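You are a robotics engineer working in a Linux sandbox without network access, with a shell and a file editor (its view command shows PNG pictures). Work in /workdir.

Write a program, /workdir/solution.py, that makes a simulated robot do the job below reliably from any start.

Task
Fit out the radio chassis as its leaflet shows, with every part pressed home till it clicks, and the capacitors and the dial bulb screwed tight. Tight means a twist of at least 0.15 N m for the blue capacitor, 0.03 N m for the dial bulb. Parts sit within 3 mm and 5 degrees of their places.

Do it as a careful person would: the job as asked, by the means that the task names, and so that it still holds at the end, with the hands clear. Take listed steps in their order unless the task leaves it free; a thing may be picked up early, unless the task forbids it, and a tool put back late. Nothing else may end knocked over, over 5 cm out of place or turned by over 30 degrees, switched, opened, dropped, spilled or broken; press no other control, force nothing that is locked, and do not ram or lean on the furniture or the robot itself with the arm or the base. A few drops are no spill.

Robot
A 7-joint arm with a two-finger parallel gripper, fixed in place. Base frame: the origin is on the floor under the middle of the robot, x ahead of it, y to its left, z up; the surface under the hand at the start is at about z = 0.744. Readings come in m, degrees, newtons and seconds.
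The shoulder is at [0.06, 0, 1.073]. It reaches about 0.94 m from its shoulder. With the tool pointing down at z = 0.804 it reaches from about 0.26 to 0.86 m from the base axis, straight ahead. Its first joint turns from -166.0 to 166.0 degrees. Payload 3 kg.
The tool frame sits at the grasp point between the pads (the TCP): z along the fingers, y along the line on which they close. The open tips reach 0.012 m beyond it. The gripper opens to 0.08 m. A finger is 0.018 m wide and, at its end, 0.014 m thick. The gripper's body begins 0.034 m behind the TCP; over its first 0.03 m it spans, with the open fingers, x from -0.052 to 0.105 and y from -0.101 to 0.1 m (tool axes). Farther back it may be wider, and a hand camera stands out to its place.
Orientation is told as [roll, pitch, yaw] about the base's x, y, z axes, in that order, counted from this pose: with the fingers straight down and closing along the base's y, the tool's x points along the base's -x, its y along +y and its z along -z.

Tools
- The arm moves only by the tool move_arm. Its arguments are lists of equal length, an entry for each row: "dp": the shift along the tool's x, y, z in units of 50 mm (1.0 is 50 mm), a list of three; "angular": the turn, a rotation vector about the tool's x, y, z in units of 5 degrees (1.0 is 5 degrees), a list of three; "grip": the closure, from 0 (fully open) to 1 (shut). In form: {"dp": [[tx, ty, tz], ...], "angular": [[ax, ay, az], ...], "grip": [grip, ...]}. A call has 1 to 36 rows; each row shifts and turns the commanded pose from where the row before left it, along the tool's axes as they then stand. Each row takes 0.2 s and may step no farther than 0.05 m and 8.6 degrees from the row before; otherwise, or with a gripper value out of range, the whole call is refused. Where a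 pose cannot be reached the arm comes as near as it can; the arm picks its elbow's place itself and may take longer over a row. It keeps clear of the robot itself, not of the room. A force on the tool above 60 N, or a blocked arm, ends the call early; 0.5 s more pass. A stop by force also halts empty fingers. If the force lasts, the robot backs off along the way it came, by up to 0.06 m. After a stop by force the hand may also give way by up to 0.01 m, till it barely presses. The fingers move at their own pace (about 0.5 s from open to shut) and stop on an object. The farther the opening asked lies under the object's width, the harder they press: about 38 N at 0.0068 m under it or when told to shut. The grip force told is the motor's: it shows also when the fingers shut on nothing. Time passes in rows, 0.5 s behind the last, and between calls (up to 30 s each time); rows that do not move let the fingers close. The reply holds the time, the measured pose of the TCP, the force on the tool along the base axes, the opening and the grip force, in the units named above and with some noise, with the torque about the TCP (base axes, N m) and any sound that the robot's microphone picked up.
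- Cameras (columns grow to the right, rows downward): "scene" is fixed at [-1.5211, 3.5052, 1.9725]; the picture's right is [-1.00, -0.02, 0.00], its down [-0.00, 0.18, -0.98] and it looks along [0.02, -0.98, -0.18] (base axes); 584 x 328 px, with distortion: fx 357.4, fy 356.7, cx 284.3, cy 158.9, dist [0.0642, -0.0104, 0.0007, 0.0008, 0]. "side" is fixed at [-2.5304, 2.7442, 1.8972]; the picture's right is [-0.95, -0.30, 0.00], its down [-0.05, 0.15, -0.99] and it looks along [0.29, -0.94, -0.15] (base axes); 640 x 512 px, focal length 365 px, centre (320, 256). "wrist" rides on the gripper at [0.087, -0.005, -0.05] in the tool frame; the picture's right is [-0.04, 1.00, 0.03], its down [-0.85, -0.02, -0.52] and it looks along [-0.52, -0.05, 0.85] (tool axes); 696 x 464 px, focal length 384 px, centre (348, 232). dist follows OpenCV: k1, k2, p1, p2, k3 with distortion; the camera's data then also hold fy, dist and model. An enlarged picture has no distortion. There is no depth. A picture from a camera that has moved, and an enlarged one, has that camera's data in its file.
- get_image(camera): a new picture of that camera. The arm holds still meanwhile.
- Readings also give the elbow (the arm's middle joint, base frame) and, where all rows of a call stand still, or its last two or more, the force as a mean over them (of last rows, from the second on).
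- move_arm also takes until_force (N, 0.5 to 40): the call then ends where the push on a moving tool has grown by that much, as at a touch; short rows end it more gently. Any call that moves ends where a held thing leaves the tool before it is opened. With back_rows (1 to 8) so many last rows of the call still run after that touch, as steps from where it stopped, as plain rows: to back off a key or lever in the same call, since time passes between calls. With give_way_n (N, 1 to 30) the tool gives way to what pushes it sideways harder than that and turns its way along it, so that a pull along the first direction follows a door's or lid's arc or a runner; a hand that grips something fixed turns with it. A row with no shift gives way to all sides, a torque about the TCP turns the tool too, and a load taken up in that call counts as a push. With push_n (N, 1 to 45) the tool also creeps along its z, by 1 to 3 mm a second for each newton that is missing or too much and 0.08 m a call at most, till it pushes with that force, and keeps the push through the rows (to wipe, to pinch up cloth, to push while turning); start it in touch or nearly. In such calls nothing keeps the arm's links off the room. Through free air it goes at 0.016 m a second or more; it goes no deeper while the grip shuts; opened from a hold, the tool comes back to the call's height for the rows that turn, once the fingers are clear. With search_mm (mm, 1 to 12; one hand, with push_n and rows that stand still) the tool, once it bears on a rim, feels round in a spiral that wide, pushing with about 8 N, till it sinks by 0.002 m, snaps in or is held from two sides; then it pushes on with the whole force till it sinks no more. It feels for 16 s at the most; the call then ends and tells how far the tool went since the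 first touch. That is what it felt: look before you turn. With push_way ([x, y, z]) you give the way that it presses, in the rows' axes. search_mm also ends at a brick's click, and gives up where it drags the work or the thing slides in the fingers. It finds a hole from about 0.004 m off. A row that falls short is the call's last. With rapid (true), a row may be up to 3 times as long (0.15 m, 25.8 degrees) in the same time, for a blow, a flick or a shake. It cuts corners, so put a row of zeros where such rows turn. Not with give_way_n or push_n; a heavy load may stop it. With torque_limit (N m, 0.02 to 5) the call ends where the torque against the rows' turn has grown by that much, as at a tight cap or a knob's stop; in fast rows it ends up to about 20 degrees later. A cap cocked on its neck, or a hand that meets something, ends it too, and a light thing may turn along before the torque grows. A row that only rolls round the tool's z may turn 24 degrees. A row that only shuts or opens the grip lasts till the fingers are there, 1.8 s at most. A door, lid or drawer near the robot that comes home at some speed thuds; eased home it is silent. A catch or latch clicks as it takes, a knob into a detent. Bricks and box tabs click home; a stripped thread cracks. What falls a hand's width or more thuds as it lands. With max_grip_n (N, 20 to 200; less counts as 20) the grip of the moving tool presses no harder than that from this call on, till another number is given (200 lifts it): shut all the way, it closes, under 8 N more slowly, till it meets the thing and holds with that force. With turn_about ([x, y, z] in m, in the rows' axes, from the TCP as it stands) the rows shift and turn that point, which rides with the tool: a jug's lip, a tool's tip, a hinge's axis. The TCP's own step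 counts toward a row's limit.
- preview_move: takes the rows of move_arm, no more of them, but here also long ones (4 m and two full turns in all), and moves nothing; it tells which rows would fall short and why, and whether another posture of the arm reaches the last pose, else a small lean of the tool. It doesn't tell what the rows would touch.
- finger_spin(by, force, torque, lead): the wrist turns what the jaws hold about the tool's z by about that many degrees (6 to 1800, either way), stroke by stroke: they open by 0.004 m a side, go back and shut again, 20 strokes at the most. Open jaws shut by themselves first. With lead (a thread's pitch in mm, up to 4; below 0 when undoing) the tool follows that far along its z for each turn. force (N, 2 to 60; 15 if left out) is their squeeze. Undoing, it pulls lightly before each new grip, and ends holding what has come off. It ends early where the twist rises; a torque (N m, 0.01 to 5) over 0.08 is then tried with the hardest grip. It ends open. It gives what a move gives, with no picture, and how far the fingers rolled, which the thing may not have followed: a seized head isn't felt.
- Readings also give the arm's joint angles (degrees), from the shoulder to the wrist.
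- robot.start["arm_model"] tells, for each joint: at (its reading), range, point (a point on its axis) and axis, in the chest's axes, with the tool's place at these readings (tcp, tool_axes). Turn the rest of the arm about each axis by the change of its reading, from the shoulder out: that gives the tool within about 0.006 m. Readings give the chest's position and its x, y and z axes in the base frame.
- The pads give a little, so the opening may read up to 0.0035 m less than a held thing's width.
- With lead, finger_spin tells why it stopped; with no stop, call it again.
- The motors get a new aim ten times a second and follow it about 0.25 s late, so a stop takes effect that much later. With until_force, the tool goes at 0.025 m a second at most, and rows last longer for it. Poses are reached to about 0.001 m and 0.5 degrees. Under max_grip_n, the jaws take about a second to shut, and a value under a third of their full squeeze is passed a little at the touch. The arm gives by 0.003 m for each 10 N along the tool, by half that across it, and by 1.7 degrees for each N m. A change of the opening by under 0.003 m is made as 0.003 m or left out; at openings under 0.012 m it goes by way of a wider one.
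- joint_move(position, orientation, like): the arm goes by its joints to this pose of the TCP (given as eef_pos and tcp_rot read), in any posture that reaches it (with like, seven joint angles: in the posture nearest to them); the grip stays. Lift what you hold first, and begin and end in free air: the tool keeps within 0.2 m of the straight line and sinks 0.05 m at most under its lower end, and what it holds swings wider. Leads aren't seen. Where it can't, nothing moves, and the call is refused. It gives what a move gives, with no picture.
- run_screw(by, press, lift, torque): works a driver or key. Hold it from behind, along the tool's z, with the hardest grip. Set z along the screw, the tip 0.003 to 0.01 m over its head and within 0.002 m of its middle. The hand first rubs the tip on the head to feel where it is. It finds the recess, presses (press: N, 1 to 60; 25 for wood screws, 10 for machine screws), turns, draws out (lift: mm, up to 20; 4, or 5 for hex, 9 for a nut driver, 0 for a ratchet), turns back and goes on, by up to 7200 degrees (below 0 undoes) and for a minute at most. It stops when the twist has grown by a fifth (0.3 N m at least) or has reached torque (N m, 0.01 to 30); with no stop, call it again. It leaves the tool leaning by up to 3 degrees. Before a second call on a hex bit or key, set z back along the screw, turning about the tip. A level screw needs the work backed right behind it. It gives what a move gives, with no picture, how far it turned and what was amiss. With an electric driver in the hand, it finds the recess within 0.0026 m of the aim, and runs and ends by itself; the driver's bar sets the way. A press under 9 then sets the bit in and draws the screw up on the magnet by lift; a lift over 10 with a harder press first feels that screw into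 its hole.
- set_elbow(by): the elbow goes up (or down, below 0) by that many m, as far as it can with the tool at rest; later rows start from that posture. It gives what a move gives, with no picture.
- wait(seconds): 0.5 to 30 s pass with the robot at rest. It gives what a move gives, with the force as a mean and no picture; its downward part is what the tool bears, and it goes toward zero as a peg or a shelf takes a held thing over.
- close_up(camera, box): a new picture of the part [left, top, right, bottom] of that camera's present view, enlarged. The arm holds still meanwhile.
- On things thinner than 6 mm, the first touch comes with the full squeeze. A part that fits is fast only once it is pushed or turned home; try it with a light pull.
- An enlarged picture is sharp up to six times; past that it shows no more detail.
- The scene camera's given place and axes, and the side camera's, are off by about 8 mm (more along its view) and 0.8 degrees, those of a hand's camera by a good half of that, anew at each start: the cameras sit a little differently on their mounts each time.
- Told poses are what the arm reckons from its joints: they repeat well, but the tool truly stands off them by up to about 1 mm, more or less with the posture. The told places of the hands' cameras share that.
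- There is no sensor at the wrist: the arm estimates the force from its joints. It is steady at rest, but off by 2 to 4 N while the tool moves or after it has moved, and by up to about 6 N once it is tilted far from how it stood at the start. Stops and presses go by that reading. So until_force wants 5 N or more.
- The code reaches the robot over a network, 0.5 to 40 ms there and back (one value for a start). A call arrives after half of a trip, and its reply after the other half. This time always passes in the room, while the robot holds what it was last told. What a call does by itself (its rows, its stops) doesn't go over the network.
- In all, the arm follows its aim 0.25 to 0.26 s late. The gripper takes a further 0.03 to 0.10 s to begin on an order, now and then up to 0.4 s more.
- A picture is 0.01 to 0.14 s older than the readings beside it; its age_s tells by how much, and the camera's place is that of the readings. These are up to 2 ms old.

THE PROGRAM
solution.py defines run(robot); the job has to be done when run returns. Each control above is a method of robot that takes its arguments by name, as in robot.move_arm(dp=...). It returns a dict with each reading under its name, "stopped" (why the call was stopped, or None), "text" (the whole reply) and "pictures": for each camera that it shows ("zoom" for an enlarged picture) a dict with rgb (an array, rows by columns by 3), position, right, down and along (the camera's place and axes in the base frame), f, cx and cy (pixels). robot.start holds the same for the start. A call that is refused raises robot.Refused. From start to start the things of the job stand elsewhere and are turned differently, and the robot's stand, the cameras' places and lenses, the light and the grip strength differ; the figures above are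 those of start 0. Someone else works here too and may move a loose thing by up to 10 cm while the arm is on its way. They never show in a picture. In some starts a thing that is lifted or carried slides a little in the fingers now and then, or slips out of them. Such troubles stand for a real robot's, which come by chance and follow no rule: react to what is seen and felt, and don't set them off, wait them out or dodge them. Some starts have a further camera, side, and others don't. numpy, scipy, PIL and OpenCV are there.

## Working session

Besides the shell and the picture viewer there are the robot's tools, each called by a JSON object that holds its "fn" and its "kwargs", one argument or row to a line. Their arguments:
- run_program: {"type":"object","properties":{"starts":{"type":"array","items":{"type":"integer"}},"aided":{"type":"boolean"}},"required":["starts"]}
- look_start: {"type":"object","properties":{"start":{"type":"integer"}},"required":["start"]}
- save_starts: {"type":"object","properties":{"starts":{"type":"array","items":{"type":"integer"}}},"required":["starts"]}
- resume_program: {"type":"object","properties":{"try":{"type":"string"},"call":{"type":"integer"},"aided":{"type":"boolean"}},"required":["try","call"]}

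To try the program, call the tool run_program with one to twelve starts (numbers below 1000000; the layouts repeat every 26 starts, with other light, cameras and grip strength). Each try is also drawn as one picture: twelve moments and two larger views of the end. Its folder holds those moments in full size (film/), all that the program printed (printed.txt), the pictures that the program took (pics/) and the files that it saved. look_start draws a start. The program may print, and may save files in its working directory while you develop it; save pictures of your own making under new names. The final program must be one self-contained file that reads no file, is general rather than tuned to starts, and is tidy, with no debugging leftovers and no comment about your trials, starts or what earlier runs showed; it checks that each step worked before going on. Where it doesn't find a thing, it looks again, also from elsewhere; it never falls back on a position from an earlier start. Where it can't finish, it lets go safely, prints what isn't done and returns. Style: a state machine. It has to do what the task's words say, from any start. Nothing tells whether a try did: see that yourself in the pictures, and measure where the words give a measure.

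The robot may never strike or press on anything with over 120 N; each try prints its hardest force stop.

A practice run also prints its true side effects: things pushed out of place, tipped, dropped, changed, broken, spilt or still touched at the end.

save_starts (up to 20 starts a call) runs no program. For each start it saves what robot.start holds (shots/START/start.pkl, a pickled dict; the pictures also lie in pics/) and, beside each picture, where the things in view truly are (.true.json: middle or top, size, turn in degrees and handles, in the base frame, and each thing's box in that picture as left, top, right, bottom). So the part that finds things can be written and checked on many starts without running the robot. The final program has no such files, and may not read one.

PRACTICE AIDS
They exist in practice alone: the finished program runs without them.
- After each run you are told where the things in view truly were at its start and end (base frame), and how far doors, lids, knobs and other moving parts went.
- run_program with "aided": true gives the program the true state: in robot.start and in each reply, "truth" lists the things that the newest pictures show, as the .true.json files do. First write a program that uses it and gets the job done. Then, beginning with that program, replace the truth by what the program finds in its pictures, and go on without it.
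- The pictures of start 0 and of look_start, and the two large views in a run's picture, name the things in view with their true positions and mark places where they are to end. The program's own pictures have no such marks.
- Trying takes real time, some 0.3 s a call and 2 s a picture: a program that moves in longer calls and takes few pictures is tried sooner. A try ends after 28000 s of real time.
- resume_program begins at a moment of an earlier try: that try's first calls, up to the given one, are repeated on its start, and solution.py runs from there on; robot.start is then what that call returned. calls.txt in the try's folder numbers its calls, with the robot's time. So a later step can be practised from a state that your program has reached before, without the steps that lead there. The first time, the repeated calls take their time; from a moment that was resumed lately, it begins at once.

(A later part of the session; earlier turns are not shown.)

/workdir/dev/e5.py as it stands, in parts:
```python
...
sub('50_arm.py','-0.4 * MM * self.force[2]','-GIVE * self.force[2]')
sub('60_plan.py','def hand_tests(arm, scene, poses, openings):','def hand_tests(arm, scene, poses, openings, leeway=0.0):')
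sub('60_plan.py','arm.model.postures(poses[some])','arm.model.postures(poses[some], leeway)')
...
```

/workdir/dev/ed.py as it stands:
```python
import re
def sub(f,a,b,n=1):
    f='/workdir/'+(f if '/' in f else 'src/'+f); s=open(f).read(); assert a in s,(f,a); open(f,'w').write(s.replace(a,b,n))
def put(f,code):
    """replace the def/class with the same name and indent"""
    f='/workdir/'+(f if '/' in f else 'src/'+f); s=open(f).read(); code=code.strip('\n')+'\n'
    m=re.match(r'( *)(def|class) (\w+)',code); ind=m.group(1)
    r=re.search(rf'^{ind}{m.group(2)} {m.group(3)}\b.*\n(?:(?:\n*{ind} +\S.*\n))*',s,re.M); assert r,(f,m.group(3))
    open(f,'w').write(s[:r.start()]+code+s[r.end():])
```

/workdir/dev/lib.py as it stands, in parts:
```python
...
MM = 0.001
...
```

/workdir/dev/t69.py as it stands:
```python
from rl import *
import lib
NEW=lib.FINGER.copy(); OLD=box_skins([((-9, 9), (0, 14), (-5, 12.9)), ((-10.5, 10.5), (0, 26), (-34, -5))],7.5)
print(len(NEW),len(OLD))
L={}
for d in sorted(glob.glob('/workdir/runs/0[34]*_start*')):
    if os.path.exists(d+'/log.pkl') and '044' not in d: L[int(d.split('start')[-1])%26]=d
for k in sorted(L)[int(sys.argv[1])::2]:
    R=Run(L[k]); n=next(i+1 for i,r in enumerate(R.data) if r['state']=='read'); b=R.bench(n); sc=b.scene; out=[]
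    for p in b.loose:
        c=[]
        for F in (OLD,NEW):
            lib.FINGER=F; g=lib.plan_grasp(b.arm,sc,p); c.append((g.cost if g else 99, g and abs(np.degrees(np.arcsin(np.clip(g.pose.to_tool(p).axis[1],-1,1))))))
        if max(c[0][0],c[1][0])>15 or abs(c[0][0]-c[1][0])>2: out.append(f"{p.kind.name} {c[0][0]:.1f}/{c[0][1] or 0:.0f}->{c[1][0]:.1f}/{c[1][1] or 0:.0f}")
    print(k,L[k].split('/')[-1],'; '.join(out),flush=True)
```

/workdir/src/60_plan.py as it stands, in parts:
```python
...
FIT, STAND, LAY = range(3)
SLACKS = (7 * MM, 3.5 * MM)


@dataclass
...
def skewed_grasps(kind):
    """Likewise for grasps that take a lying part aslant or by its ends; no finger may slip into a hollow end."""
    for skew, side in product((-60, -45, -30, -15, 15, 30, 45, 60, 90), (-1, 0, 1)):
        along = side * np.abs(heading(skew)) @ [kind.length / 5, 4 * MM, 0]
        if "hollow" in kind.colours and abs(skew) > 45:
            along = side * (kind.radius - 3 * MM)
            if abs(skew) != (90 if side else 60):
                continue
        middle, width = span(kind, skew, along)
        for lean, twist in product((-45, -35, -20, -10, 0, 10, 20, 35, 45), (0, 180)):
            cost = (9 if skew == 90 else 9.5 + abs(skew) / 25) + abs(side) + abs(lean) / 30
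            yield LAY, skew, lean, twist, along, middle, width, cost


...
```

```bash
cd /workdir/dev && export OMP_NUM_THREADS=1 && cat >> grasps.py <<'E'
S=collections.defaultdict(collections.Counter)
for r in rows:
    if abs(r[4])>5 and r[10]!='?' and '044' not in r[0]: S['big' if r[1] in('red valve','gold valve','grey valve') else r[1],min((15,30,45,60,90),key=lambda k:abs(k-abs(r[4])))][r[10]]+=1
for k in sorted(S): print('S',k,dict(S[k]))
E
python3 grasps.py 029 | grep "^S"; python3 grasps.py 029 x | grep -E "(red|gold|grey) valve 2 [0-9.]+ -?(5[0-9]|60)" | sort -u; grep -n -A12 "grasp gold valve use2 c14.9" ../runs/046_start208/log.txt | cut -c1-170 | grep -v sight; grep -n "grasp gold\|MAKE_ROOM" ../runs/046_start208/log.txt | cut -c1-170
```

```text
S ('big', 15) {'ok': 3}
S ('big', 30) {'ok': 6}
S ('big', 45) {'ok': 3}
S ('big', 60) {'slip': 2, 'ok': 5, 'miss': 3}
S ('capacitor', 15) {'ok': 6}
S ('capacitor', 30) {'ok': 1}
S ('capacitor', 45) {'ok': 7}
S ('capacitor', 60) {'ok': 1}
S ('capacitor', 90) {'ok': 20, 'met': 1}
S ('coil', 15) {'ok': 1}
S ('coil', 30) {'ok': 2}
S ('coil', 60) {'miss': 1}
S ('coil', 90) {'ok': 16}
S ('dial bulb', 30) {'ok': 4}
S ('dial bulb', 45) {'ok': 3}
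S ('dial bulb', 60) {'ok': 1}
S ('dial bulb', 90) {'ok': 13}
S ('glass valve', 15) {'ok': 2}
S ('glass valve', 30) {'ok': 5}
S ('glass valve', 45) {'ok': 7}
S ('glass valve', 60) {'miss': 1}
S ('glass valve', 90) {'ok': 20, 'met': 1, 'slip': 1}
S ('screening can', 15) {'ok': 1}
S ('screening can', 45) {'ok': 3}
S ('screening can', 90) {'ok': 25}
029_start0 gold valve 2 15.7 60.0 10.0 3.0 5.9 70.8 None slip
040_start117 grey valve 2 14.7 -60.0 -0.0 -3.0 4.9 59.8 22.7 ok
040_start121 red valve 2 14.8 -60.0 5.0 -3.0 8.8 62.0 26.7 ok
041_start130 gold valve 2 15.7 60.0 10.0 3.0 5.9 70.7 68.8 ok
043_start21 grey valve 2 14.9 -59.0 6.0 5.0 8.1 63.7 0.0 slip
045_start76 red valve 2 17.1 59.0 -1.0 9.0 2.2 59.7 20.5 ok
046_start102 red valve 2 16.4 -59.0 -11.0 -9.0 10.0 59.7 0.0 miss
046_start128 red valve 2 16.4 -59.0 -11.0 -9.0 10.0 59.7 21.3 ok
046_start208 gold valve 2 14.9 -59.0 6.0 3.0 8.1 60.2 0.0 miss
046_start208 gold valve 2 15.9 59.0 -6.0 10.0 8.1 59.8 0.0 miss
182:   grasp gold valve use2 c14.9 skew-59 lean6 roll3 at [ 12. -10.   7.] w60.2 open74 xyz [0.763 0.105 0.76 ]
183-[884s #476 p108 cpu48] PICK gold valve
185-      #484 move_arm {} [755.4  91.4 767.3] F [1.4, -0.1, 2.2] T [0.12, 0.13, 0.11] w 0.0 | mean force: [1.4, -0.07, 2.11]
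186-[899s #486 p109 cpu49] INSPECT gold valve
187-   saw gold valve s0.63 tilt 86 at [0.792 0.115 0.76 ]
188-   grasp gold valve use2 c15.9 skew59 lean-6 roll10 at [-12.  -7.   7.] w59.8 open74 xyz [0.792 0.115 0.76 ]
189-[907s #493 p111 cpu49] PICK gold valve
191-      #500 move_arm {} [783.4 125.  768.8] F [1.6, 1.3, 2.0] T [-0.2, 0.12, 0.03] w 0.0 | mean force: [1.71, 1.27, 1.93]
192-[922s #502 p112 cpu49] INSPECT gold valve
193-   saw gold valve s0.49 tilt 87 at [0.767 0.046 0.76 ]
194-   grasp gold valve use2 c16.3 skew-30 lean0 roll-2 at [16.  5.  0.] w37.0 open44 xyz [0.767 0.046 0.76 ]
175:[852s #451 p102 cpu47] MAKE_ROOM gold valve
182:   grasp gold valve use2 c14.9 skew-59 lean6 roll3 at [ 12. -10.   7.] w60.2 open74 xyz [0.763 0.105 0.76 ]
188:   grasp gold valve use2 c15.9 skew59 lean-6 roll10 at [-12.  -7.   7.] w59.8 open74 xyz [0.792 0.115 0.76 ]
194:   grasp gold valve use2 c16.3 skew-30 lean0 roll-2 at [16.  5.  0.] w37.0 open44 xyz [0.767 0.046 0.76 ]
202:   grasp gold valve use1 c2.8 skew0 lean45 roll0 at [2. 0. 6.] w31.0 open45 xyz [0.388 0.533 0.759]
213:   grasp gold valve use0 c0.2 skew-0 lean90 roll0 at [-0.  0. 32.] w21.6 open36 xyz [0.384 0.503 0.785]
```

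```bash
cd /workdir/dev && export OMP_NUM_THREADS=1 && python3 - <<'E'
from ed import *
sub('60_plan.py',"cost = (9 if skew == 90 else 9.5 + abs(skew) / 25) + abs(side) + abs(lean) / 30\n            yield LAY, skew, lean, twist, along, middle, width, cost",
"yield LAY, skew, lean, twist, along, middle, width, SKEW_COSTS[abs(skew)] + abs(side) + abs(lean) / 30")
sub('60_plan.py',"SLACKS = (7 * MM, 3.5 * MM)\n","SLACKS = (7 * MM, 3.5 * MM)\nSKEW_COSTS = {15: 10.1, 30: 10.7, 45: 11.3, 60: 16, 90: 9}  # taken across its corners, a part may shoot out\n")
E
./build.sh -; sed -i 's/for F in (OLD,NEW):/for F in (NEW,):/; s/c\[1\]/c[0]/g' t69.py; (python3 t69.py 0 > /tmp/a0.txt 2>&1 &  python3 t69.py 1 > /tmp/a1.txt 2>&1; wait); sort -n /tmp/a0.txt /tmp/a1.txt | cut -c1-220 | grep '>' | sed 's/->[0-9./]*//g'; cd ..; dev/build.sh dev/hook.py; awk 'length>120' src/*.py | head -3
```

```text
0 046_start208 gold valve 16.2/45
1 046_start209 gold valve 15.1/30
2 046_start210 screening can 15.0/90; glass valve 99.0/0; glass valve 17.7/45
3 045_start211 glass valve 17.3/15
5 045_start213 capacitor 15.2/45
6 046_start214 gold valve 16.4/45
16 040_start120 coil 15.1/83; glass valve 15.0/45
17 040_start121 red valve 15.4/45
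19 042_start149 dial bulb 15.6/90; capacitor 18.7/45
21 043_start21 dial bulb 18.6/30; glass valve 99.0/0; glass valve 99.0/0
23 043_start23 screening can 21.2/83; glass valve 15.8/0
24 046_start128 coil 40.2/57; red valve 18.5/43; glass valve 15.5/30
```

{"fn": "run_program", "kwargs": {
  "starts": [217,218,219,222,223,224,225,227]
}}

```text
start 217: the program ran to its end; ended at 1711 s after 1104 calls; force stops 0; side effects: none; picture: runs/047_start217/film.png
truly, at the start (base frame, m): radio chassis middle [0.621, 0.061, 0.794], turned -80.0 degrees; red valve middle [0.461, 0.146, 0.761], turned 62.0 degrees; grey valve middle [0.73, 0.426, 0.761], turned 24.0 degrees; gold valve middle [0.489, 0.391, 0.76], turned 44.0 degrees; small glass valve middle [0.771, 0.172, 0.755], turned -178.0 degrees; small glass valve middle [0.773, 0.341, 0.755], turned 146.0 degrees; screening can middle [0.468, -0.159, 0.76], turned 131.0 degrees; screening can middle [0.624, -0.328, 0.76], turned -33.0 degrees; screening can middle [0.743, -0.354, 0.76], turned -150.0 degrees; copper coil middle [0.794, 0.042, 0.76], turned -104.0 degrees; copper coil middle [0.477, 0.289, 0.783], turned 51.0 degrees; blue capacitor middle [0.426, 0.05, 0.758], turned -147.0 degrees; blue capacitor middle [0.454, -0.023, 0.758], turned 136.0 degrees; dial bulb middle [0.753, -0.282, 0.751], turned 98.0 degrees; white fuse middle [0.746, -0.178, 0.772], turned 91.0 degrees; black aerial rod middle [0.797, -0.177, 0.772], turned 91.0 degrees
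truly, at the end (base frame, m): radio chassis middle [0.621, 0.061, 0.794], turned -80.0 degrees; red valve middle [0.678, 0.083, 0.831], turned -86.0 degrees; grey valve middle [0.688, 0.029, 0.831], turned 174.0 degrees; gold valve middle [0.622, 0.056, 0.831], turned -103.0 degrees; small glass valve middle [0.562, 0.05, 0.819], turned -86.0 degrees; small glass valve middle [0.539, 0.169, 0.819], turned -178.0 degrees; small glass valve middle [0.583, -0.068, 0.819], turned 132.0 degrees; screening can middle [0.54, 0.169, 0.82], turned 1.0 degrees; screening can middle [0.562, 0.05, 0.82], turned -131.0 degrees; screening can middle [0.583, -0.068, 0.82], turned -174.0 degrees; copper coil middle [0.572, -0.009, 0.82], turned -179.0 degrees; copper coil middle [0.551, 0.11, 0.82], turned 27.0 degrees; blue capacitor middle [0.643, -0.059, 0.824], turned -17.0 degrees; blue capacitor middle [0.632, -0.002, 0.824], turned -119.0 degrees; dial bulb middle [0.612, 0.112, 0.806], turned 97.0 degrees; white fuse middle [0.601, 0.17, 0.803], turned 100.0 degrees
screening can: it is not seen between the fingers
All parts are fitted.

start 218: the program ran to its end; ended at 1875 s after 1161 calls; force stops 0; side effects: none; picture: runs/047_start218/film.png
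truly, at the start (base frame, m): radio chassis middle [0.605, 0.08, 0.783], turned -82.0 degrees; red valve middle [0.451, 0.107, 0.75], turned -114.0 degrees; grey valve middle [0.464, 0.399, 0.75], turned -107.0 degrees; gold valve middle [0.449, 0.169, 0.75], turned -177.0 degrees; small glass valve middle [0.452, 0.267, 0.744], turned -175.0 degrees; screening can middle [0.77, -0.055, 0.75], turned -52.0 degrees; screening can middle [0.768, -0.31, 0.75], turned -121.0 degrees; screening can middle [0.753, 0.106, 0.75], turned -173.0 degrees; copper coil middle [0.579, 0.425, 0.75], turned 178.0 degrees; copper coil middle [0.74, 0.23, 0.75], turned -146.0 degrees; blue capacitor middle [0.433, -0.037, 0.748], turned 134.0 degrees; blue capacitor middle [0.433, -0.172, 0.748], turned 100.0 degrees; dial bulb middle [0.566, -0.153, 0.758], turned 116.0 degrees; white fuse middle [0.672, -0.178, 0.762], turned 91.0 degrees; black aerial rod middle [0.723, -0.176, 0.762], turned 91.0 degrees; parts holder middle [0.62, -0.179, 0.749], turned -89.0 degrees
truly, at the end (base frame, m): radio chassis middle [0.604, 0.08, 0.783], turned -82.0 degrees; red valve middle [0.662, 0.1, 0.821], turned -79.0 degrees; grey valve middle [0.67, 0.045, 0.821], turned 70.0 degrees; gold valve middle [0.605, 0.075, 0.821], turned -149.0 degrees; small glass valve middle [0.56, -0.048, 0.808], turned -149.0 degrees; small glass valve middle [0.544, 0.072, 0.808], turned -87.0 degrees; small glass valve middle [0.527, 0.191, 0.808], turned 4.0 degrees; screening can middle [0.527, 0.191, 0.809], turned -102.0 degrees; screening can middle [0.544, 0.072, 0.809], turned -119.0 degrees; screening can middle [0.561, -0.048, 0.809], turned -149.0 degrees; copper coil middle [0.552,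 0.012, 0.81], turned -61.0 degrees; copper coil middle [0.536, 0.131, 0.81], turned -101.0 degrees; blue capacitor middle [0.621, -0.042, 0.814], turned -99.0 degrees; blue capacitor middle [0.613, 0.016, 0.814], turned -22.0 degrees; dial bulb middle [0.597, 0.131, 0.796], turned -138.0 degrees; white fuse middle [0.588, 0.19, 0.793], turned -82.0 degrees
glass valve: it is not seen between the fingers
press: the part does not click
All parts are fitted.

start 219: the program ran to its end; ended at 1877 s after 1185 calls; force stops 0; side effects: none; picture: runs/047_start219/film.png
truly, at the start (base frame, m): radio chassis middle [0.589, 0.195, 0.789], turned -79.0 degrees; grey valve middle [0.64, 0.588, 0.754], turned -140.0 degrees; gold valve middle [0.439, 0.503, 0.754], turned -77.0 degrees; small glass valve middle [0.722, 0.298, 0.748], turned 160.0 degrees; screening can middle [0.423, 0.15, 0.754], turned 87.0 degrees; screening can middle [0.369, 0.103, 0.754], turned 113.0 degrees; screening can middle [0.486, -0.006, 0.754], turned 123.0 degrees; copper coil middle [0.532, 0.562, 0.753], turned 73.0 degrees; copper coil middle [0.741, 0.228, 0.753], turned -135.0 degrees; blue capacitor middle [0.758, -0.128, 0.751], turned -53.0 degrees; dial bulb middle [0.778, 0.088, 0.744], turned 159.0 degrees; white fuse middle [0.731, -0.034, 0.766], turned 112.0 degrees; black aerial rod middle [0.78, -0.014, 0.766], turned 112.0 degrees; parts holder middle [0.68, -0.055, 0.753], turned -68.0 degrees
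truly, at the end (base frame, m): radio chassis middle [0.589, 0.194, 0.789], turned -80.0 degrees; red valve middle [0.649, 0.218, 0.828], turned 2.0 degrees; grey valve middle [0.66, 0.161, 0.828], turned -79.0 degrees; gold valve middle [0.59, 0.189, 0.828], turned -89.0 degrees; small glass valve middle [0.549, 0.057, 0.815], turned -156.0 degrees; small glass valve middle [0.526, 0.183, 0.815], turned -101.0 degrees; screening can middle [0.503, 0.308, 0.816], turned -133.0 degrees; screening can middle [0.526, 0.183, 0.816], turned -127.0 degrees; screening can middle [0.549, 0.057, 0.816], turned -19.0 degrees; copper coil middle [0.538, 0.12, 0.817], turned -100.0 degrees; copper coil middle [0.515, 0.246, 0.817], turned -149.0 degrees; blue capacitor middle [0.601, 0.128, 0.821], turned -101.0 degrees; blue capacitor middle [0.612, 0.067, 0.821], turned -75.0 degrees; dial bulb middle [0.579, 0.248, 0.802], turned 0.0 degrees; white fuse middle [0.567, 0.31, 0.799], turned -80.0 degrees; black aerial rod middle [0.633, 0.309, 0.839], turned 100.0 degrees
press: the part does not click
All parts are fitted.

start 222: the program ran to its end; ended at 1871 s after 1170 calls; force stops 0; side effects: none; picture: runs/047_start222/film.png
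truly, at the start (base frame, m): radio chassis middle [0.582, -0.019, 0.784], turned -105.0 degrees; red valve middle [0.737, -0.004, 0.75], turned -158.0 degrees; grey valve middle [0.513, -0.269, 0.784], turned -179.0 degrees; gold valve middle [0.776, 0.105, 0.75], turned -111.0 degrees; small glass valve middle [0.814, 0.335, 0.744], turned -33.0 degrees; screening can middle [0.402, -0.253, 0.75], turned -3.0 degrees; screening can middle [0.538, -0.42, 0.75], turned -138.0 degrees; screening can middle [0.651, 0.266, 0.775], turned 64.0 degrees; copper coil middle [0.425, 0.148, 0.75], turned 102.0 degrees; blue capacitor middle [0.41, -0.333, 0.748], turned -136.0 degrees; blue capacitor middle [0.854, -0.313, 0.748], turned 13.0 degrees; dial bulb middle [0.407, -0.035, 0.741], turned -133.0 degrees; white fuse middle [0.75, 0.221, 0.762], turned 81.0 degrees; black aerial rod middle [0.802, 0.212, 0.762], turned 81.0 degrees; valve holder middle [0.62, -0.29, 0.742], turned -86.0 degrees
truly, at the end (base frame, m): radio chassis middle [0.582, -0.019, 0.784], turned -105.0 degrees; red valve middle [0.646, -0.024, 0.823], turned -58.0 degrees; grey valve middle [0.631, -0.078, 0.823], turned -143.0 degrees; gold valve middle [0.581, -0.024, 0.823], turned -64.0 degrees; small glass valve middle [0.522, -0.003, 0.81], turned -149.0 degrees; small glass valve middle [0.554, 0.117, 0.81], turned 171.0 degrees; small glass valve middle [0.49, -0.124, 0.81], turned 126.0 degrees; screening can middle [0.554, 0.117, 0.811], turned -161.0 degrees; screening can middle [0.522, -0.003, 0.811], turned -92.0 degrees; screening can middle [0.49, -0.124, 0.811], turned -83.0 degrees; copper coil middle [0.506, -0.064, 0.812], turned 32.0 degrees; copper coil middle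 [0.538, 0.057, 0.812], turned -129.0 degrees; blue capacitor middle [0.565, -0.083, 0.816], turned -170.0 degrees; blue capacitor middle [0.55, -0.142, 0.816], turned 50.0 degrees; dial bulb middle [0.596, 0.032, 0.798], turned -16.0 degrees; white fuse middle [0.612, 0.093, 0.794], turned 75.0 degrees
glass valve: the fingers have not shut on it
glass valve: the fingers have not shut on it
glass valve: it is not seen between the fingers
press: the part does not click
press: the part does not click
All parts are fitted.

start 223: the program ran to its end; ended at 2029 s after 1298 calls; force stops 0; side effects: none; picture: runs/047_start223/film.png
truly, at the start (base frame, m): radio chassis middle [0.592, -0.043, 0.793], turned -83.0 degrees; grey valve middle [0.416, 0.103, 0.761], turned 40.0 degrees; gold valve middle [0.514, 0.289, 0.761], turned 146.0 degrees; small glass valve middle [0.465, -0.124, 0.755], turned -54.0 degrees; small glass valve middle [0.742, 0.311, 0.755], turned 158.0 degrees; small glass valve middle [0.78, 0.195, 0.755], turned -121.0 degrees; screening can middle [0.775, -0.167, 0.761], turned 8.0 degrees; screening can middle [0.827, -0.333, 0.761], turned -72.0 degrees; screening can middle [0.68, -0.477, 0.761], turned -151.0 degrees; copper coil middle [0.431, -0.052, 0.76], turned -177.0 degrees; copper coil middle [0.728, 0.108, 0.76], turned 26.0 degrees; blue capacitor middle [0.756, -0.111, 0.758], turned 176.0 degrees; white fuse middle [0.692, -0.329, 0.772], turned 80.0 degrees; black aerial rod middle [0.741, -0.337, 0.772], turned 80.0 degrees; valve holder middle [0.607, 0.201, 0.753], turned -86.0 degrees; radio leaflet middle [0.912, -0.041, 0.872], turned -86.0 degrees
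truly, at the end (base frame, m): radio chassis middle [0.591, -0.043, 0.793], turned -83.0 degrees; red valve middle [0.648, -0.025, 0.83], turned -138.0 degrees; grey valve middle [0.655, -0.079, 0.83], turned -115.0 degrees; gold valve middle [0.591, -0.048, 0.83], turned -20.0 degrees; small glass valve middle [0.531, -0.05, 0.818], turned -121.0 degrees; small glass valve middle [0.518, 0.067, 0.818], turned -83.0 degrees; small glass valve middle [0.546, -0.169, 0.818], turned -174.0 degrees; screening can middle [0.518, 0.068, 0.819], turned -94.0 degrees; screening can middle [0.532, -0.05, 0.819], turned -129.0 degrees; screening can middle [0.546, -0.168, 0.819], turned 166.0 degrees; copper coil middle [0.525, 0.009, 0.82], turned 147.0 degrees; copper coil middle [0.539, -0.109, 0.82], turned -93.0 degrees; blue capacitor middle [0.605, -0.163, 0.823], turned -144.0 degrees; blue capacitor middle [0.598, -0.106, 0.823], turned 62.0 degrees; dial bulb middle [0.585, 0.007, 0.806], turned -32.0 degrees; white fuse middle [0.578, 0.065, 0.803], turned -83.0 degrees
capacitor: it is not seen between the fingers
insert: stopped in row 5: the held thing left the tool; the commanded pose is now the measured one
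All parts are fitted.

start 224: the program ran to its end; ended at 1931 s after 1191 calls; force stops 0; side effects: none; picture: runs/047_start224/film.png
truly, at the start (base frame, m): radio chassis middle [0.666, -0.034, 0.786], turned -90.0 degrees; red valve middle [0.504, 0.313, 0.752], turned -78.0 degrees; grey valve middle [0.531, 0.014, 0.753], turned 54.0 degrees; gold valve middle [0.825, 0.32, 0.752], turned -60.0 degrees; screening can middle [0.67, -0.395, 0.752], turned 111.0 degrees; screening can middle [0.542, -0.275, 0.752], turned -91.0 degrees; screening can middle [0.842, -0.102, 0.752], turned -62.0 degrees; copper coil middle [0.481, 0.093, 0.752], turned -175.0 degrees; copper coil middle [0.855, 0.266, 0.752], turned -10.0 degrees; blue capacitor middle [0.526, -0.187, 0.75], turned 62.0 degrees; blue capacitor middle [0.47, -0.352, 0.75], turned 174.0 degrees; dial bulb middle [0.493, -0.091, 0.743], turned 55.0 degrees; white fuse middle [0.78, -0.279, 0.764], turned 85.0 degrees; black aerial rod middle [0.831, -0.283, 0.764], turned 85.0 degrees
truly, at the end (base frame, m): radio chassis middle [0.665, -0.034, 0.786], turned -90.0 degrees; red valve middle [0.726, -0.022, 0.825], turned -73.0 degrees; grey valve middle [0.726, -0.078, 0.825], turned -62.0 degrees; gold valve middle [0.665, -0.039, 0.825], turned -40.0 degrees; small glass valve middle [0.604, -0.157, 0.812], turned -136.0 degrees; small glass valve middle [0.603, -0.034, 0.812], turned -113.0 degrees; screening can middle [0.603, 0.089, 0.813], turned -88.0 degrees; screening can middle [0.603, -0.034, 0.813], turned 6.0 degrees; screening can middle [0.603, -0.157, 0.813], turned -160.0 degrees; copper coil middle [0.603, 0.028, 0.814], turned -138.0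 degrees; copper coil middle [0.603, -0.096, 0.814], turned -107.0 degrees; blue capacitor middle [0.665, -0.159, 0.818], turned -170.0 degrees; blue capacitor middle [0.665, -0.099, 0.818], turned 167.0 degrees; dial bulb middle [0.665, 0.019, 0.799], turned 109.0 degrees; white fuse middle [0.664, 0.08, 0.796], turned -90.0 degrees; black aerial rod middle [0.726, 0.067, 0.835], turned -90.0 degrees
dial bulb: it is not seen between the fingers
press: the part does not click
press: the part does not click
All parts are fitted.

start 225: the program ran to its end; ended at 1927 s after 1199 calls; force stops 0; side effects: none; picture: runs/047_start225/film.png
truly, at the start (base frame, m): radio chassis middle [0.593, 0.17, 0.783], turned -96.0 degrees; red valve middle [0.765, 0.291, 0.749], turned -9.0 degrees; grey valve middle [0.58, 0.505, 0.749], turned -22.0 degrees; gold valve middle [0.462, 0.465, 0.749], turned -84.0 degrees; small glass valve middle [0.477, 0.515, 0.743], turned 130.0 degrees; small glass valve middle [0.434, 0.328, 0.743], turned -96.0 degrees; small glass valve middle [0.714, 0.388, 0.77], turned -90.0 degrees; screening can middle [0.752, 0.028, 0.749], turned 139.0 degrees; copper coil middle [0.437, 0.14, 0.748], turned -125.0 degrees; letter e block middle [0.524, 0.593, 0.745], turned -77.0 degrees; letter l block middle [0.488, 0.68, 0.744], turned -53.0 degrees; valve holder middle [0.655, 0.416, 0.741], turned -88.0 degrees; letter b block middle [0.652, 0.557, 0.745], turned -88.0 degrees
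truly, at the end (base frame, m): radio chassis middle [0.592, 0.17, 0.783], turned -96.0 degrees; red valve middle [0.655, 0.174, 0.822], turned -1.0 degrees; grey valve middle [0.649, 0.118, 0.822], turned -78.0 degrees; gold valve middle [0.591, 0.165, 0.822], turned -123.0 degrees; small glass valve middle [0.532, 0.178, 0.809], turned -135.0 degrees; small glass valve middle [0.516, 0.053, 0.809], turned 143.0 degrees; small glass valve middle [0.544, 0.3, 0.809], turned 160.0 degrees; screening can middle [0.544, 0.3, 0.81], turned -14.0 degrees; screening can middle [0.53, 0.176, 0.81], turned -54.0 degrees; screening can middle [0.517, 0.053, 0.81], turned 105.0 degrees; copper coil middle [0.524, 0.115, 0.811], turned -106.0 degrees; copper coil middle [0.537, 0.238, 0.811], turned 173.0 degrees; blue capacitor middle [0.585, 0.104, 0.814], turned 64.0 degrees; blue capacitor middle [0.578, 0.045, 0.814], turned -46.0 degrees; dial bulb middle [0.598, 0.223, 0.796], turned 8.0 degrees; white fuse middle [0.604, 0.284, 0.793], turned -96.0 degrees
dial bulb: it is not seen between the fingers
set_down: stopped in row 6: the held thing left the tool; the commanded pose is now the measured one
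set_down: stopped in row 17: the held thing left the tool; the commanded pose is now the measured one
press: the part does not click
All parts are fitted.

start 227: the program ran to its end; ended at 1778 s after 1113 calls; force stops 0; side effects: none; picture: runs/047_start227/film.png
truly, at the start (base frame, m): radio chassis middle [0.647, 0.164, 0.79], turned -91.0 degrees; red valve middle [0.505, 0.351, 0.783], turned 10.0 degrees; gold valve middle [0.472, 0.402, 0.756], turned -103.0 degrees; grey valve middle [0.713, 0.529, 0.757], turned 167.0 degrees; small glass valve middle [0.545, 0.381, 0.777], turned 12.0 degrees; small glass valve middle [0.447, 0.214, 0.751], turned 38.0 degrees; small glass valve middle [0.487, 0.225, 0.751], turned -56.0 degrees; screening can middle [0.394, -0.006, 0.756], turned 46.0 degrees; screening can middle [0.466, 0.109, 0.756], turned -27.0 degrees; copper coil middle [0.602, 0.518, 0.756], turned -28.0 degrees; copper coil middle [0.368, 0.37, 0.756], turned 180.0 degrees; blue capacitor middle [0.791, 0.218, 0.754], turned -121.0 degrees; blue capacitor middle [0.658, -0.242, 0.754], turned -145.0 degrees; white fuse middle [0.763, -0.115, 0.768], turned 87.0 degrees; black aerial rod middle [0.814, -0.117, 0.769], turned 87.0 degrees; letter e block middle [0.521, 0.542, 0.753], turned -68.0 degrees
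truly, at the end (base frame, m): radio chassis middle [0.622, 0.163, 0.79], turned -93.0 degrees; red valve middle [0.685, 0.171, 0.829], turned 37.0 degrees; gold valve middle [0.681, 0.115, 0.829], turned -103.0 degrees; grey valve middle [0.622, 0.158, 0.829], turned 24.0 degrees; small glass valve middle [0.568, 0.291, 0.816], turned -6.0 degrees; small glass valve middle [0.56, 0.167, 0.816], turned -49.0 degrees; small glass valve middle [0.552, 0.043, 0.816], turned 91.0 degrees; screening can middle [0.567, 0.291, 0.817], turned -44.0 degrees; screening can middle [0.56, 0.167, 0.817], turned -42.0 degrees; screening can middle [0.552, 0.043, 0.817], turned 158.0 degrees; copper coil middle [0.556, 0.105, 0.818], turned -88.0 degrees; copper coil middle [0.564, 0.229, 0.818], turned -110.0 degrees; blue capacitor middle [0.614, 0.037, 0.822], turned 36.0 degrees; blue capacitor middle [0.618, 0.097, 0.822], turned -159.0 degrees; dial bulb middle [0.625, 0.216, 0.804], turned 119.0 degrees; white fuse middle [0.629, 0.277, 0.801], turned -93.0 degrees
coil: it is not seen between the fingers
All parts are fitted.
```

```bash
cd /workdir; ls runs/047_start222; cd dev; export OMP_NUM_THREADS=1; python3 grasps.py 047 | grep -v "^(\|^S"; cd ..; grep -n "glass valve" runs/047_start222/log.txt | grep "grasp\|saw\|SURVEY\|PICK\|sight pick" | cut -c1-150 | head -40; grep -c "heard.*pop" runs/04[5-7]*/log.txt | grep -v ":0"
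```

```text
calls.txt
film
film.png
log.pkl
log.txt
pics
printed.txt
solution.py
047_start222 glass valve 2 8.5 -0.0 -0.0 0.0 6.9 20.2 0.0 miss
047_start222 glass valve 1 4.8 -0.0 45.0 7.0 7.0 20.2 0.0 miss
244:   saw glass valve s0.48 tilt 89 at [0.564 0.346 0.743]
245:   grasp glass valve use2 c8.5 skew-0 lean-0 roll0 at [-2.  0.  6.] w20.2 open34 xyz [0.564 0.346 0.743]
246:[1070s #583 p119 cpu45] PICK glass valve
247:   sight pick glass valve s0.48 tilt 89 at [0.564 0.346 0.743] off [-0.  -0.  -0.1]
250:   saw glass valve s0.26 tilt 91 at [0.606 0.39  0.76 ]
251:   grasp glass valve use1 c4.8 skew-0 lean45 roll7 at [ 5.  0. 17.] w20.2 open34 xyz [0.606 0.39  0.76 ]
252:[1092s #599 p122 cpu45] PICK glass valve
253:   sight pick glass valve s0.19 tilt 91 at [0.605 0.393 0.76 ] off [-1.2  2.3 -0. ]
256:   saw glass valve s0.21 tilt 0 at [0.675 0.409 0.771]
257:   grasp glass valve use0 c0.2 skew-0 lean90 roll-0 at [-0.  0. 19.] w20.3 open34 xyz [0.675 0.409 0.771]
258:[1112s #615 p125 cpu46] PICK glass valve
259:   sight pick glass valve s0.06 tilt 0 at [0.675 0.409 0.771] off [-0.1  0.1  0. ]
264:   saw glass valve s0.49 tilt 90 at [0.51  0.409 0.744]
265:   grasp glass valve use1 c7.4 skew-0 lean45 roll0 at [ 3. -0. 19.] w20.2 open34 xyz [0.51  0.409 0.744]
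266:[1146s #643 p134 cpu50] PICK glass valve
267:   sight pick glass valve s0.55 tilt 90 at [0.511 0.409 0.743] off [ 0.7 -0.1 -0.1]
273:   saw glass valve s0.35 tilt 0 at [0.469 0.453 0.763]
274:   grasp glass valve use0 c0.2 skew-0 lean90 roll-0 at [-0. -0. 19.] w20.3 open34 xyz [0.469 0.453 0.763]
275:[1180s #666 p138 cpu50] PICK glass valve
276:   sight pick glass valve s0.35 tilt 0 at [0.469 0.453 0.763] off [-0.1  0.3 -0. ]
294:   saw glass valve s0.61 tilt 92 at [0.468 0.256 0.743]
295:   grasp glass valve use2 c9.0 skew0 lean-10 roll-0 at [-9.  0.  6.] w20.2 open34 xyz [0.468 0.256 0.743]
296:[1217s #698 p144 cpu52] PICK glass valve
297:   sight pick glass valve s0.73 tilt 92 at [0.468 0.256 0.743] off [ 0.3  0.  -0. ]
302:   saw glass valve s0.58 tilt 91 at [0.47  0.456 0.743]
303:   grasp glass valve use1 c3.6 skew0 lean45 roll0 at [ 5.  0. 17.] w20.2 open34 xyz [0.47  0.456 0.743]
304:[1246s #719 p147 cpu53] PICK glass valve
305:   sight pick glass valve s0.61 tilt 91 at [0.47  0.456 0.743] off [ 0.2 -0.1 -0. ]
311:   saw glass valve s0.35 tilt 0 at [0.469 0.454 0.763]
312:   grasp glass valve use0 c0.3 skew0 lean90 roll-0 at [ 0.  0. 19.] w20.3 open34 xyz [0.469 0.454 0.763]
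313:[1284s #742 p151 cpu54] PICK glass valve
314:   sight pick glass valve s0.35 tilt 0 at [0.469 0.454 0.763] off [ 0.1  0.3 -0.1]
331:   saw glass valve s0.58 tilt 90 at [0.814 0.336 0.744]
332:   grasp glass valve use2 c10.2 skew0 lean-20 roll0 at [11.  0. 16.] w20.2 open34 xyz [0.814 0.336 0.744]
333:[1327s #775 p157 cpu55] PICK glass valve
334:   sight pick glass valve s0.71 tilt 90 at [0.814 0.336 0.743] off [-0.1 -0.1 -0.1]
339:   saw glass valve s0.55 tilt 90 at [0.468 0.452 0.743]
340:   grasp glass valve use1 c3.3 skew0 lean45 roll-0 at [ 5.  0. 17.] w20.2 open34 xyz [0.468 0.452 0.743]
341:[1355s #796 p160 cpu56] PICK glass valve
342:   sight pick glass valve s0.65 tilt 90 at [0.469 0.452 0.743] off [ 0.4  0.3 -0. ]
runs/046_start216/log.txt:1
runs/047_start224/log.txt:1
```

View /workdir/runs/047_start222/film.png

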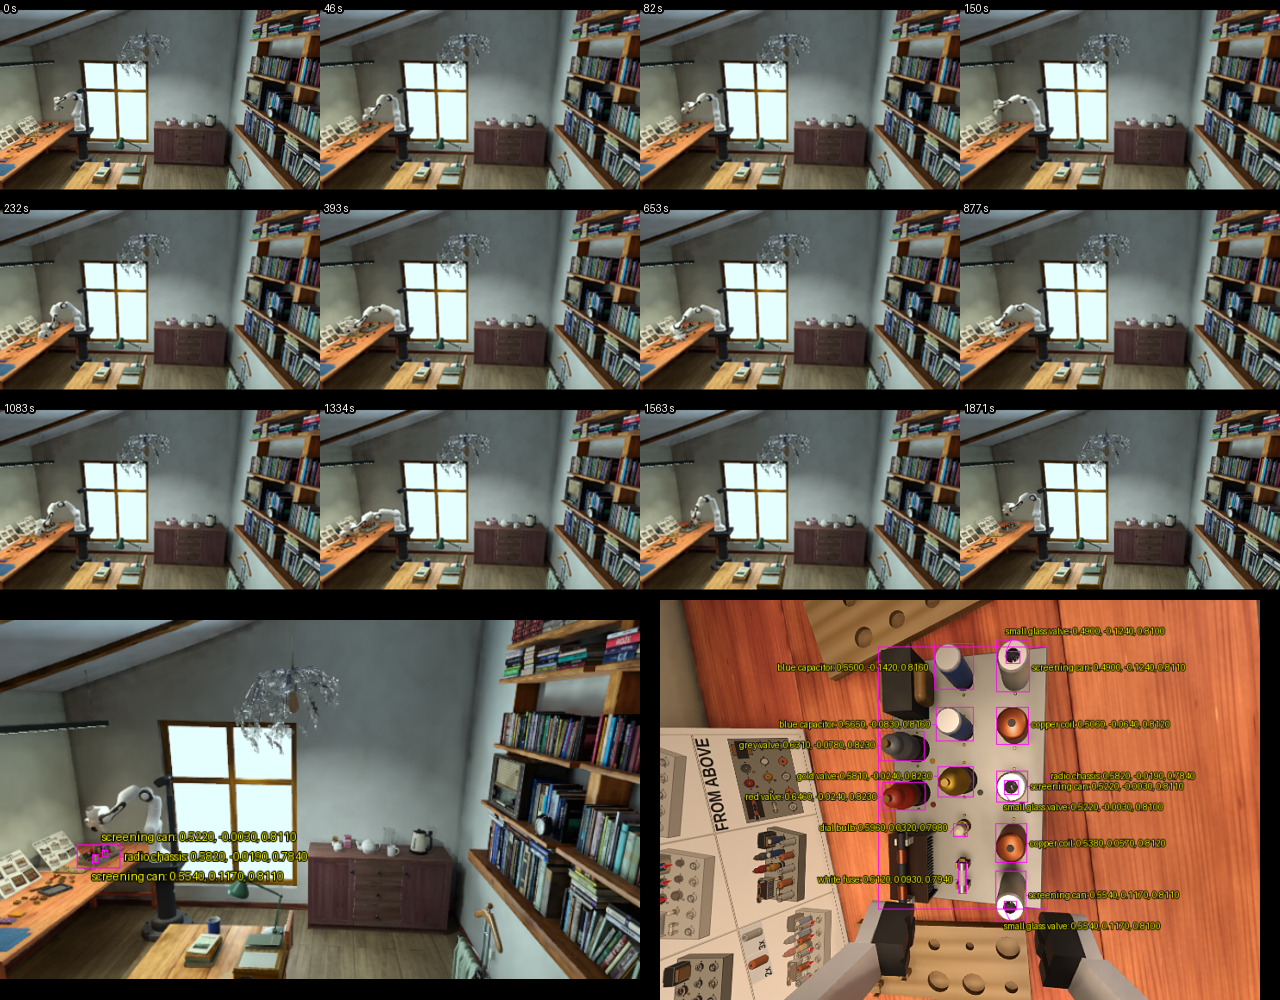

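```bash
cd /workdir && grep -n -B12 -A14 "pop" runs/047_start224/log.txt | cut -c1-220 | head -70
```

```text
63-   grasp aerial rod use0 c3.2 skew0 lean0 roll7 at [ 0. -0.  6.] w9.6 open17 xyz [ 0.827 -0.28   0.766]
64-[382s #226 p61 cpu37] PICK aerial rod
65-   sight pick aerial rod s0.75 tilt 91 at [ 0.827 -0.281  0.766] off [-0.2 -0.5 -0. ]
66-      #233 move_arm {} [ 826.6 -280.1  770.6] F [1.3, 2.0, 0.0] T [-0.28, -0.01, -0.07] w 0.0081 | mean force: [1.32, 2.09, 0.0]
67-[393s #234 p62 cpu37] INSERT aerial rod
68-   held aerial rod s0.62 tilt 90 at [0.729 0.071 0.877] | prior aerial rod s0.74 tilt 90 at [0.729 0.071 0.877] slid 0.3
69-   chassis True moved [ 0.1 -0.9  0.2] -0.09 err []
70-   held aerial rod s0.65 tilt 90 at [0.727 0.068 0.852] | prior aerial rod s0.62 tilt 90 at [0.727 0.068 0.852] slid 0.2
71-   chassis True moved [ 0.1 -0.2  0. ] -0.01 err []
72-      #245 move_arm {'until_force': 7} [727.2  67.5 841. ] F [-1.3, 1.7, -2.1] T [-0.88, -0.03, -0.11] w 0.0081 | heard: snap / stopped in row 11: UF
73-   short 0.9 aside [-0.1 -0.5]
74-[409s #245 p64 cpu37] PRESS aerial rod
75:      #246 move_arm {} [727.2  67.5 841.1] F [-0.3, 0.5, -1.8] T [-0.06, -0.02, 0.08] w 0.022 | mean force: [-0.41, 0.42, -1.85] / heard: pop
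76-[411s #247 p64 cpu37] TAMP aerial rod
77-      #249 move_arm {'until_force': 7} [727.1  68.4 852.9] F [-1.9, -0.3, -1.3] T [-0.07, -0.18, 0.2] w 0.0 | heard: snap / stopped in row 23: UF
78-[420s #251 p64 cpu37] CHECK aerial rod
79-   chassis True moved [-0.1  0.2  0. ] -0.01 err []
80-   sight check aerial rod s0.79 tilt 90 at [0.727 0.069 0.836] off [-0.   0.   0.9]
81-[421s #253 p65 cpu39] INSPECT capacitor
82-   saw capacitor s0.71 tilt 90 at [ 0.471 -0.351  0.75 ]
83-   grasp capacitor use1 c4.7 skew0 lean40 roll0 at [ 8. -0. 21.] w26.7 open41 xyz [ 0.471 -0.351  0.75 ]
84-[431s #259 p67 cpu40] PICK capacitor
85-   sight pick capacitor s0.74 tilt 90 at [ 0.472 -0.351  0.75 ] off [ 1.2 -0.   0. ]
86-      #266 move_arm {} [ 452.1 -348.4  761.4] F [2.3, 1.6, -3.0] T [-0.22, -0.13, 0.01] w 0.0251 | mean force: [2.27, 1.56, -2.96]
87-[446s #267 p68 cpu40] SET_DOWN capacitor
88-   held capacitor s0.84 tilt 0 at [0.409 0.413 0.86 ] | prior capacitor s0.71 tilt 0 at [0.409 0.414 0.862] slid 1.8
89-      #273 move_arm {'until_force': 7} [408.3 403.1 792.8] F [2.2, -0.3, -2.8] T [0.23, 0.11, 0.23] w 0.0251 | stopped in row 13: UF
```

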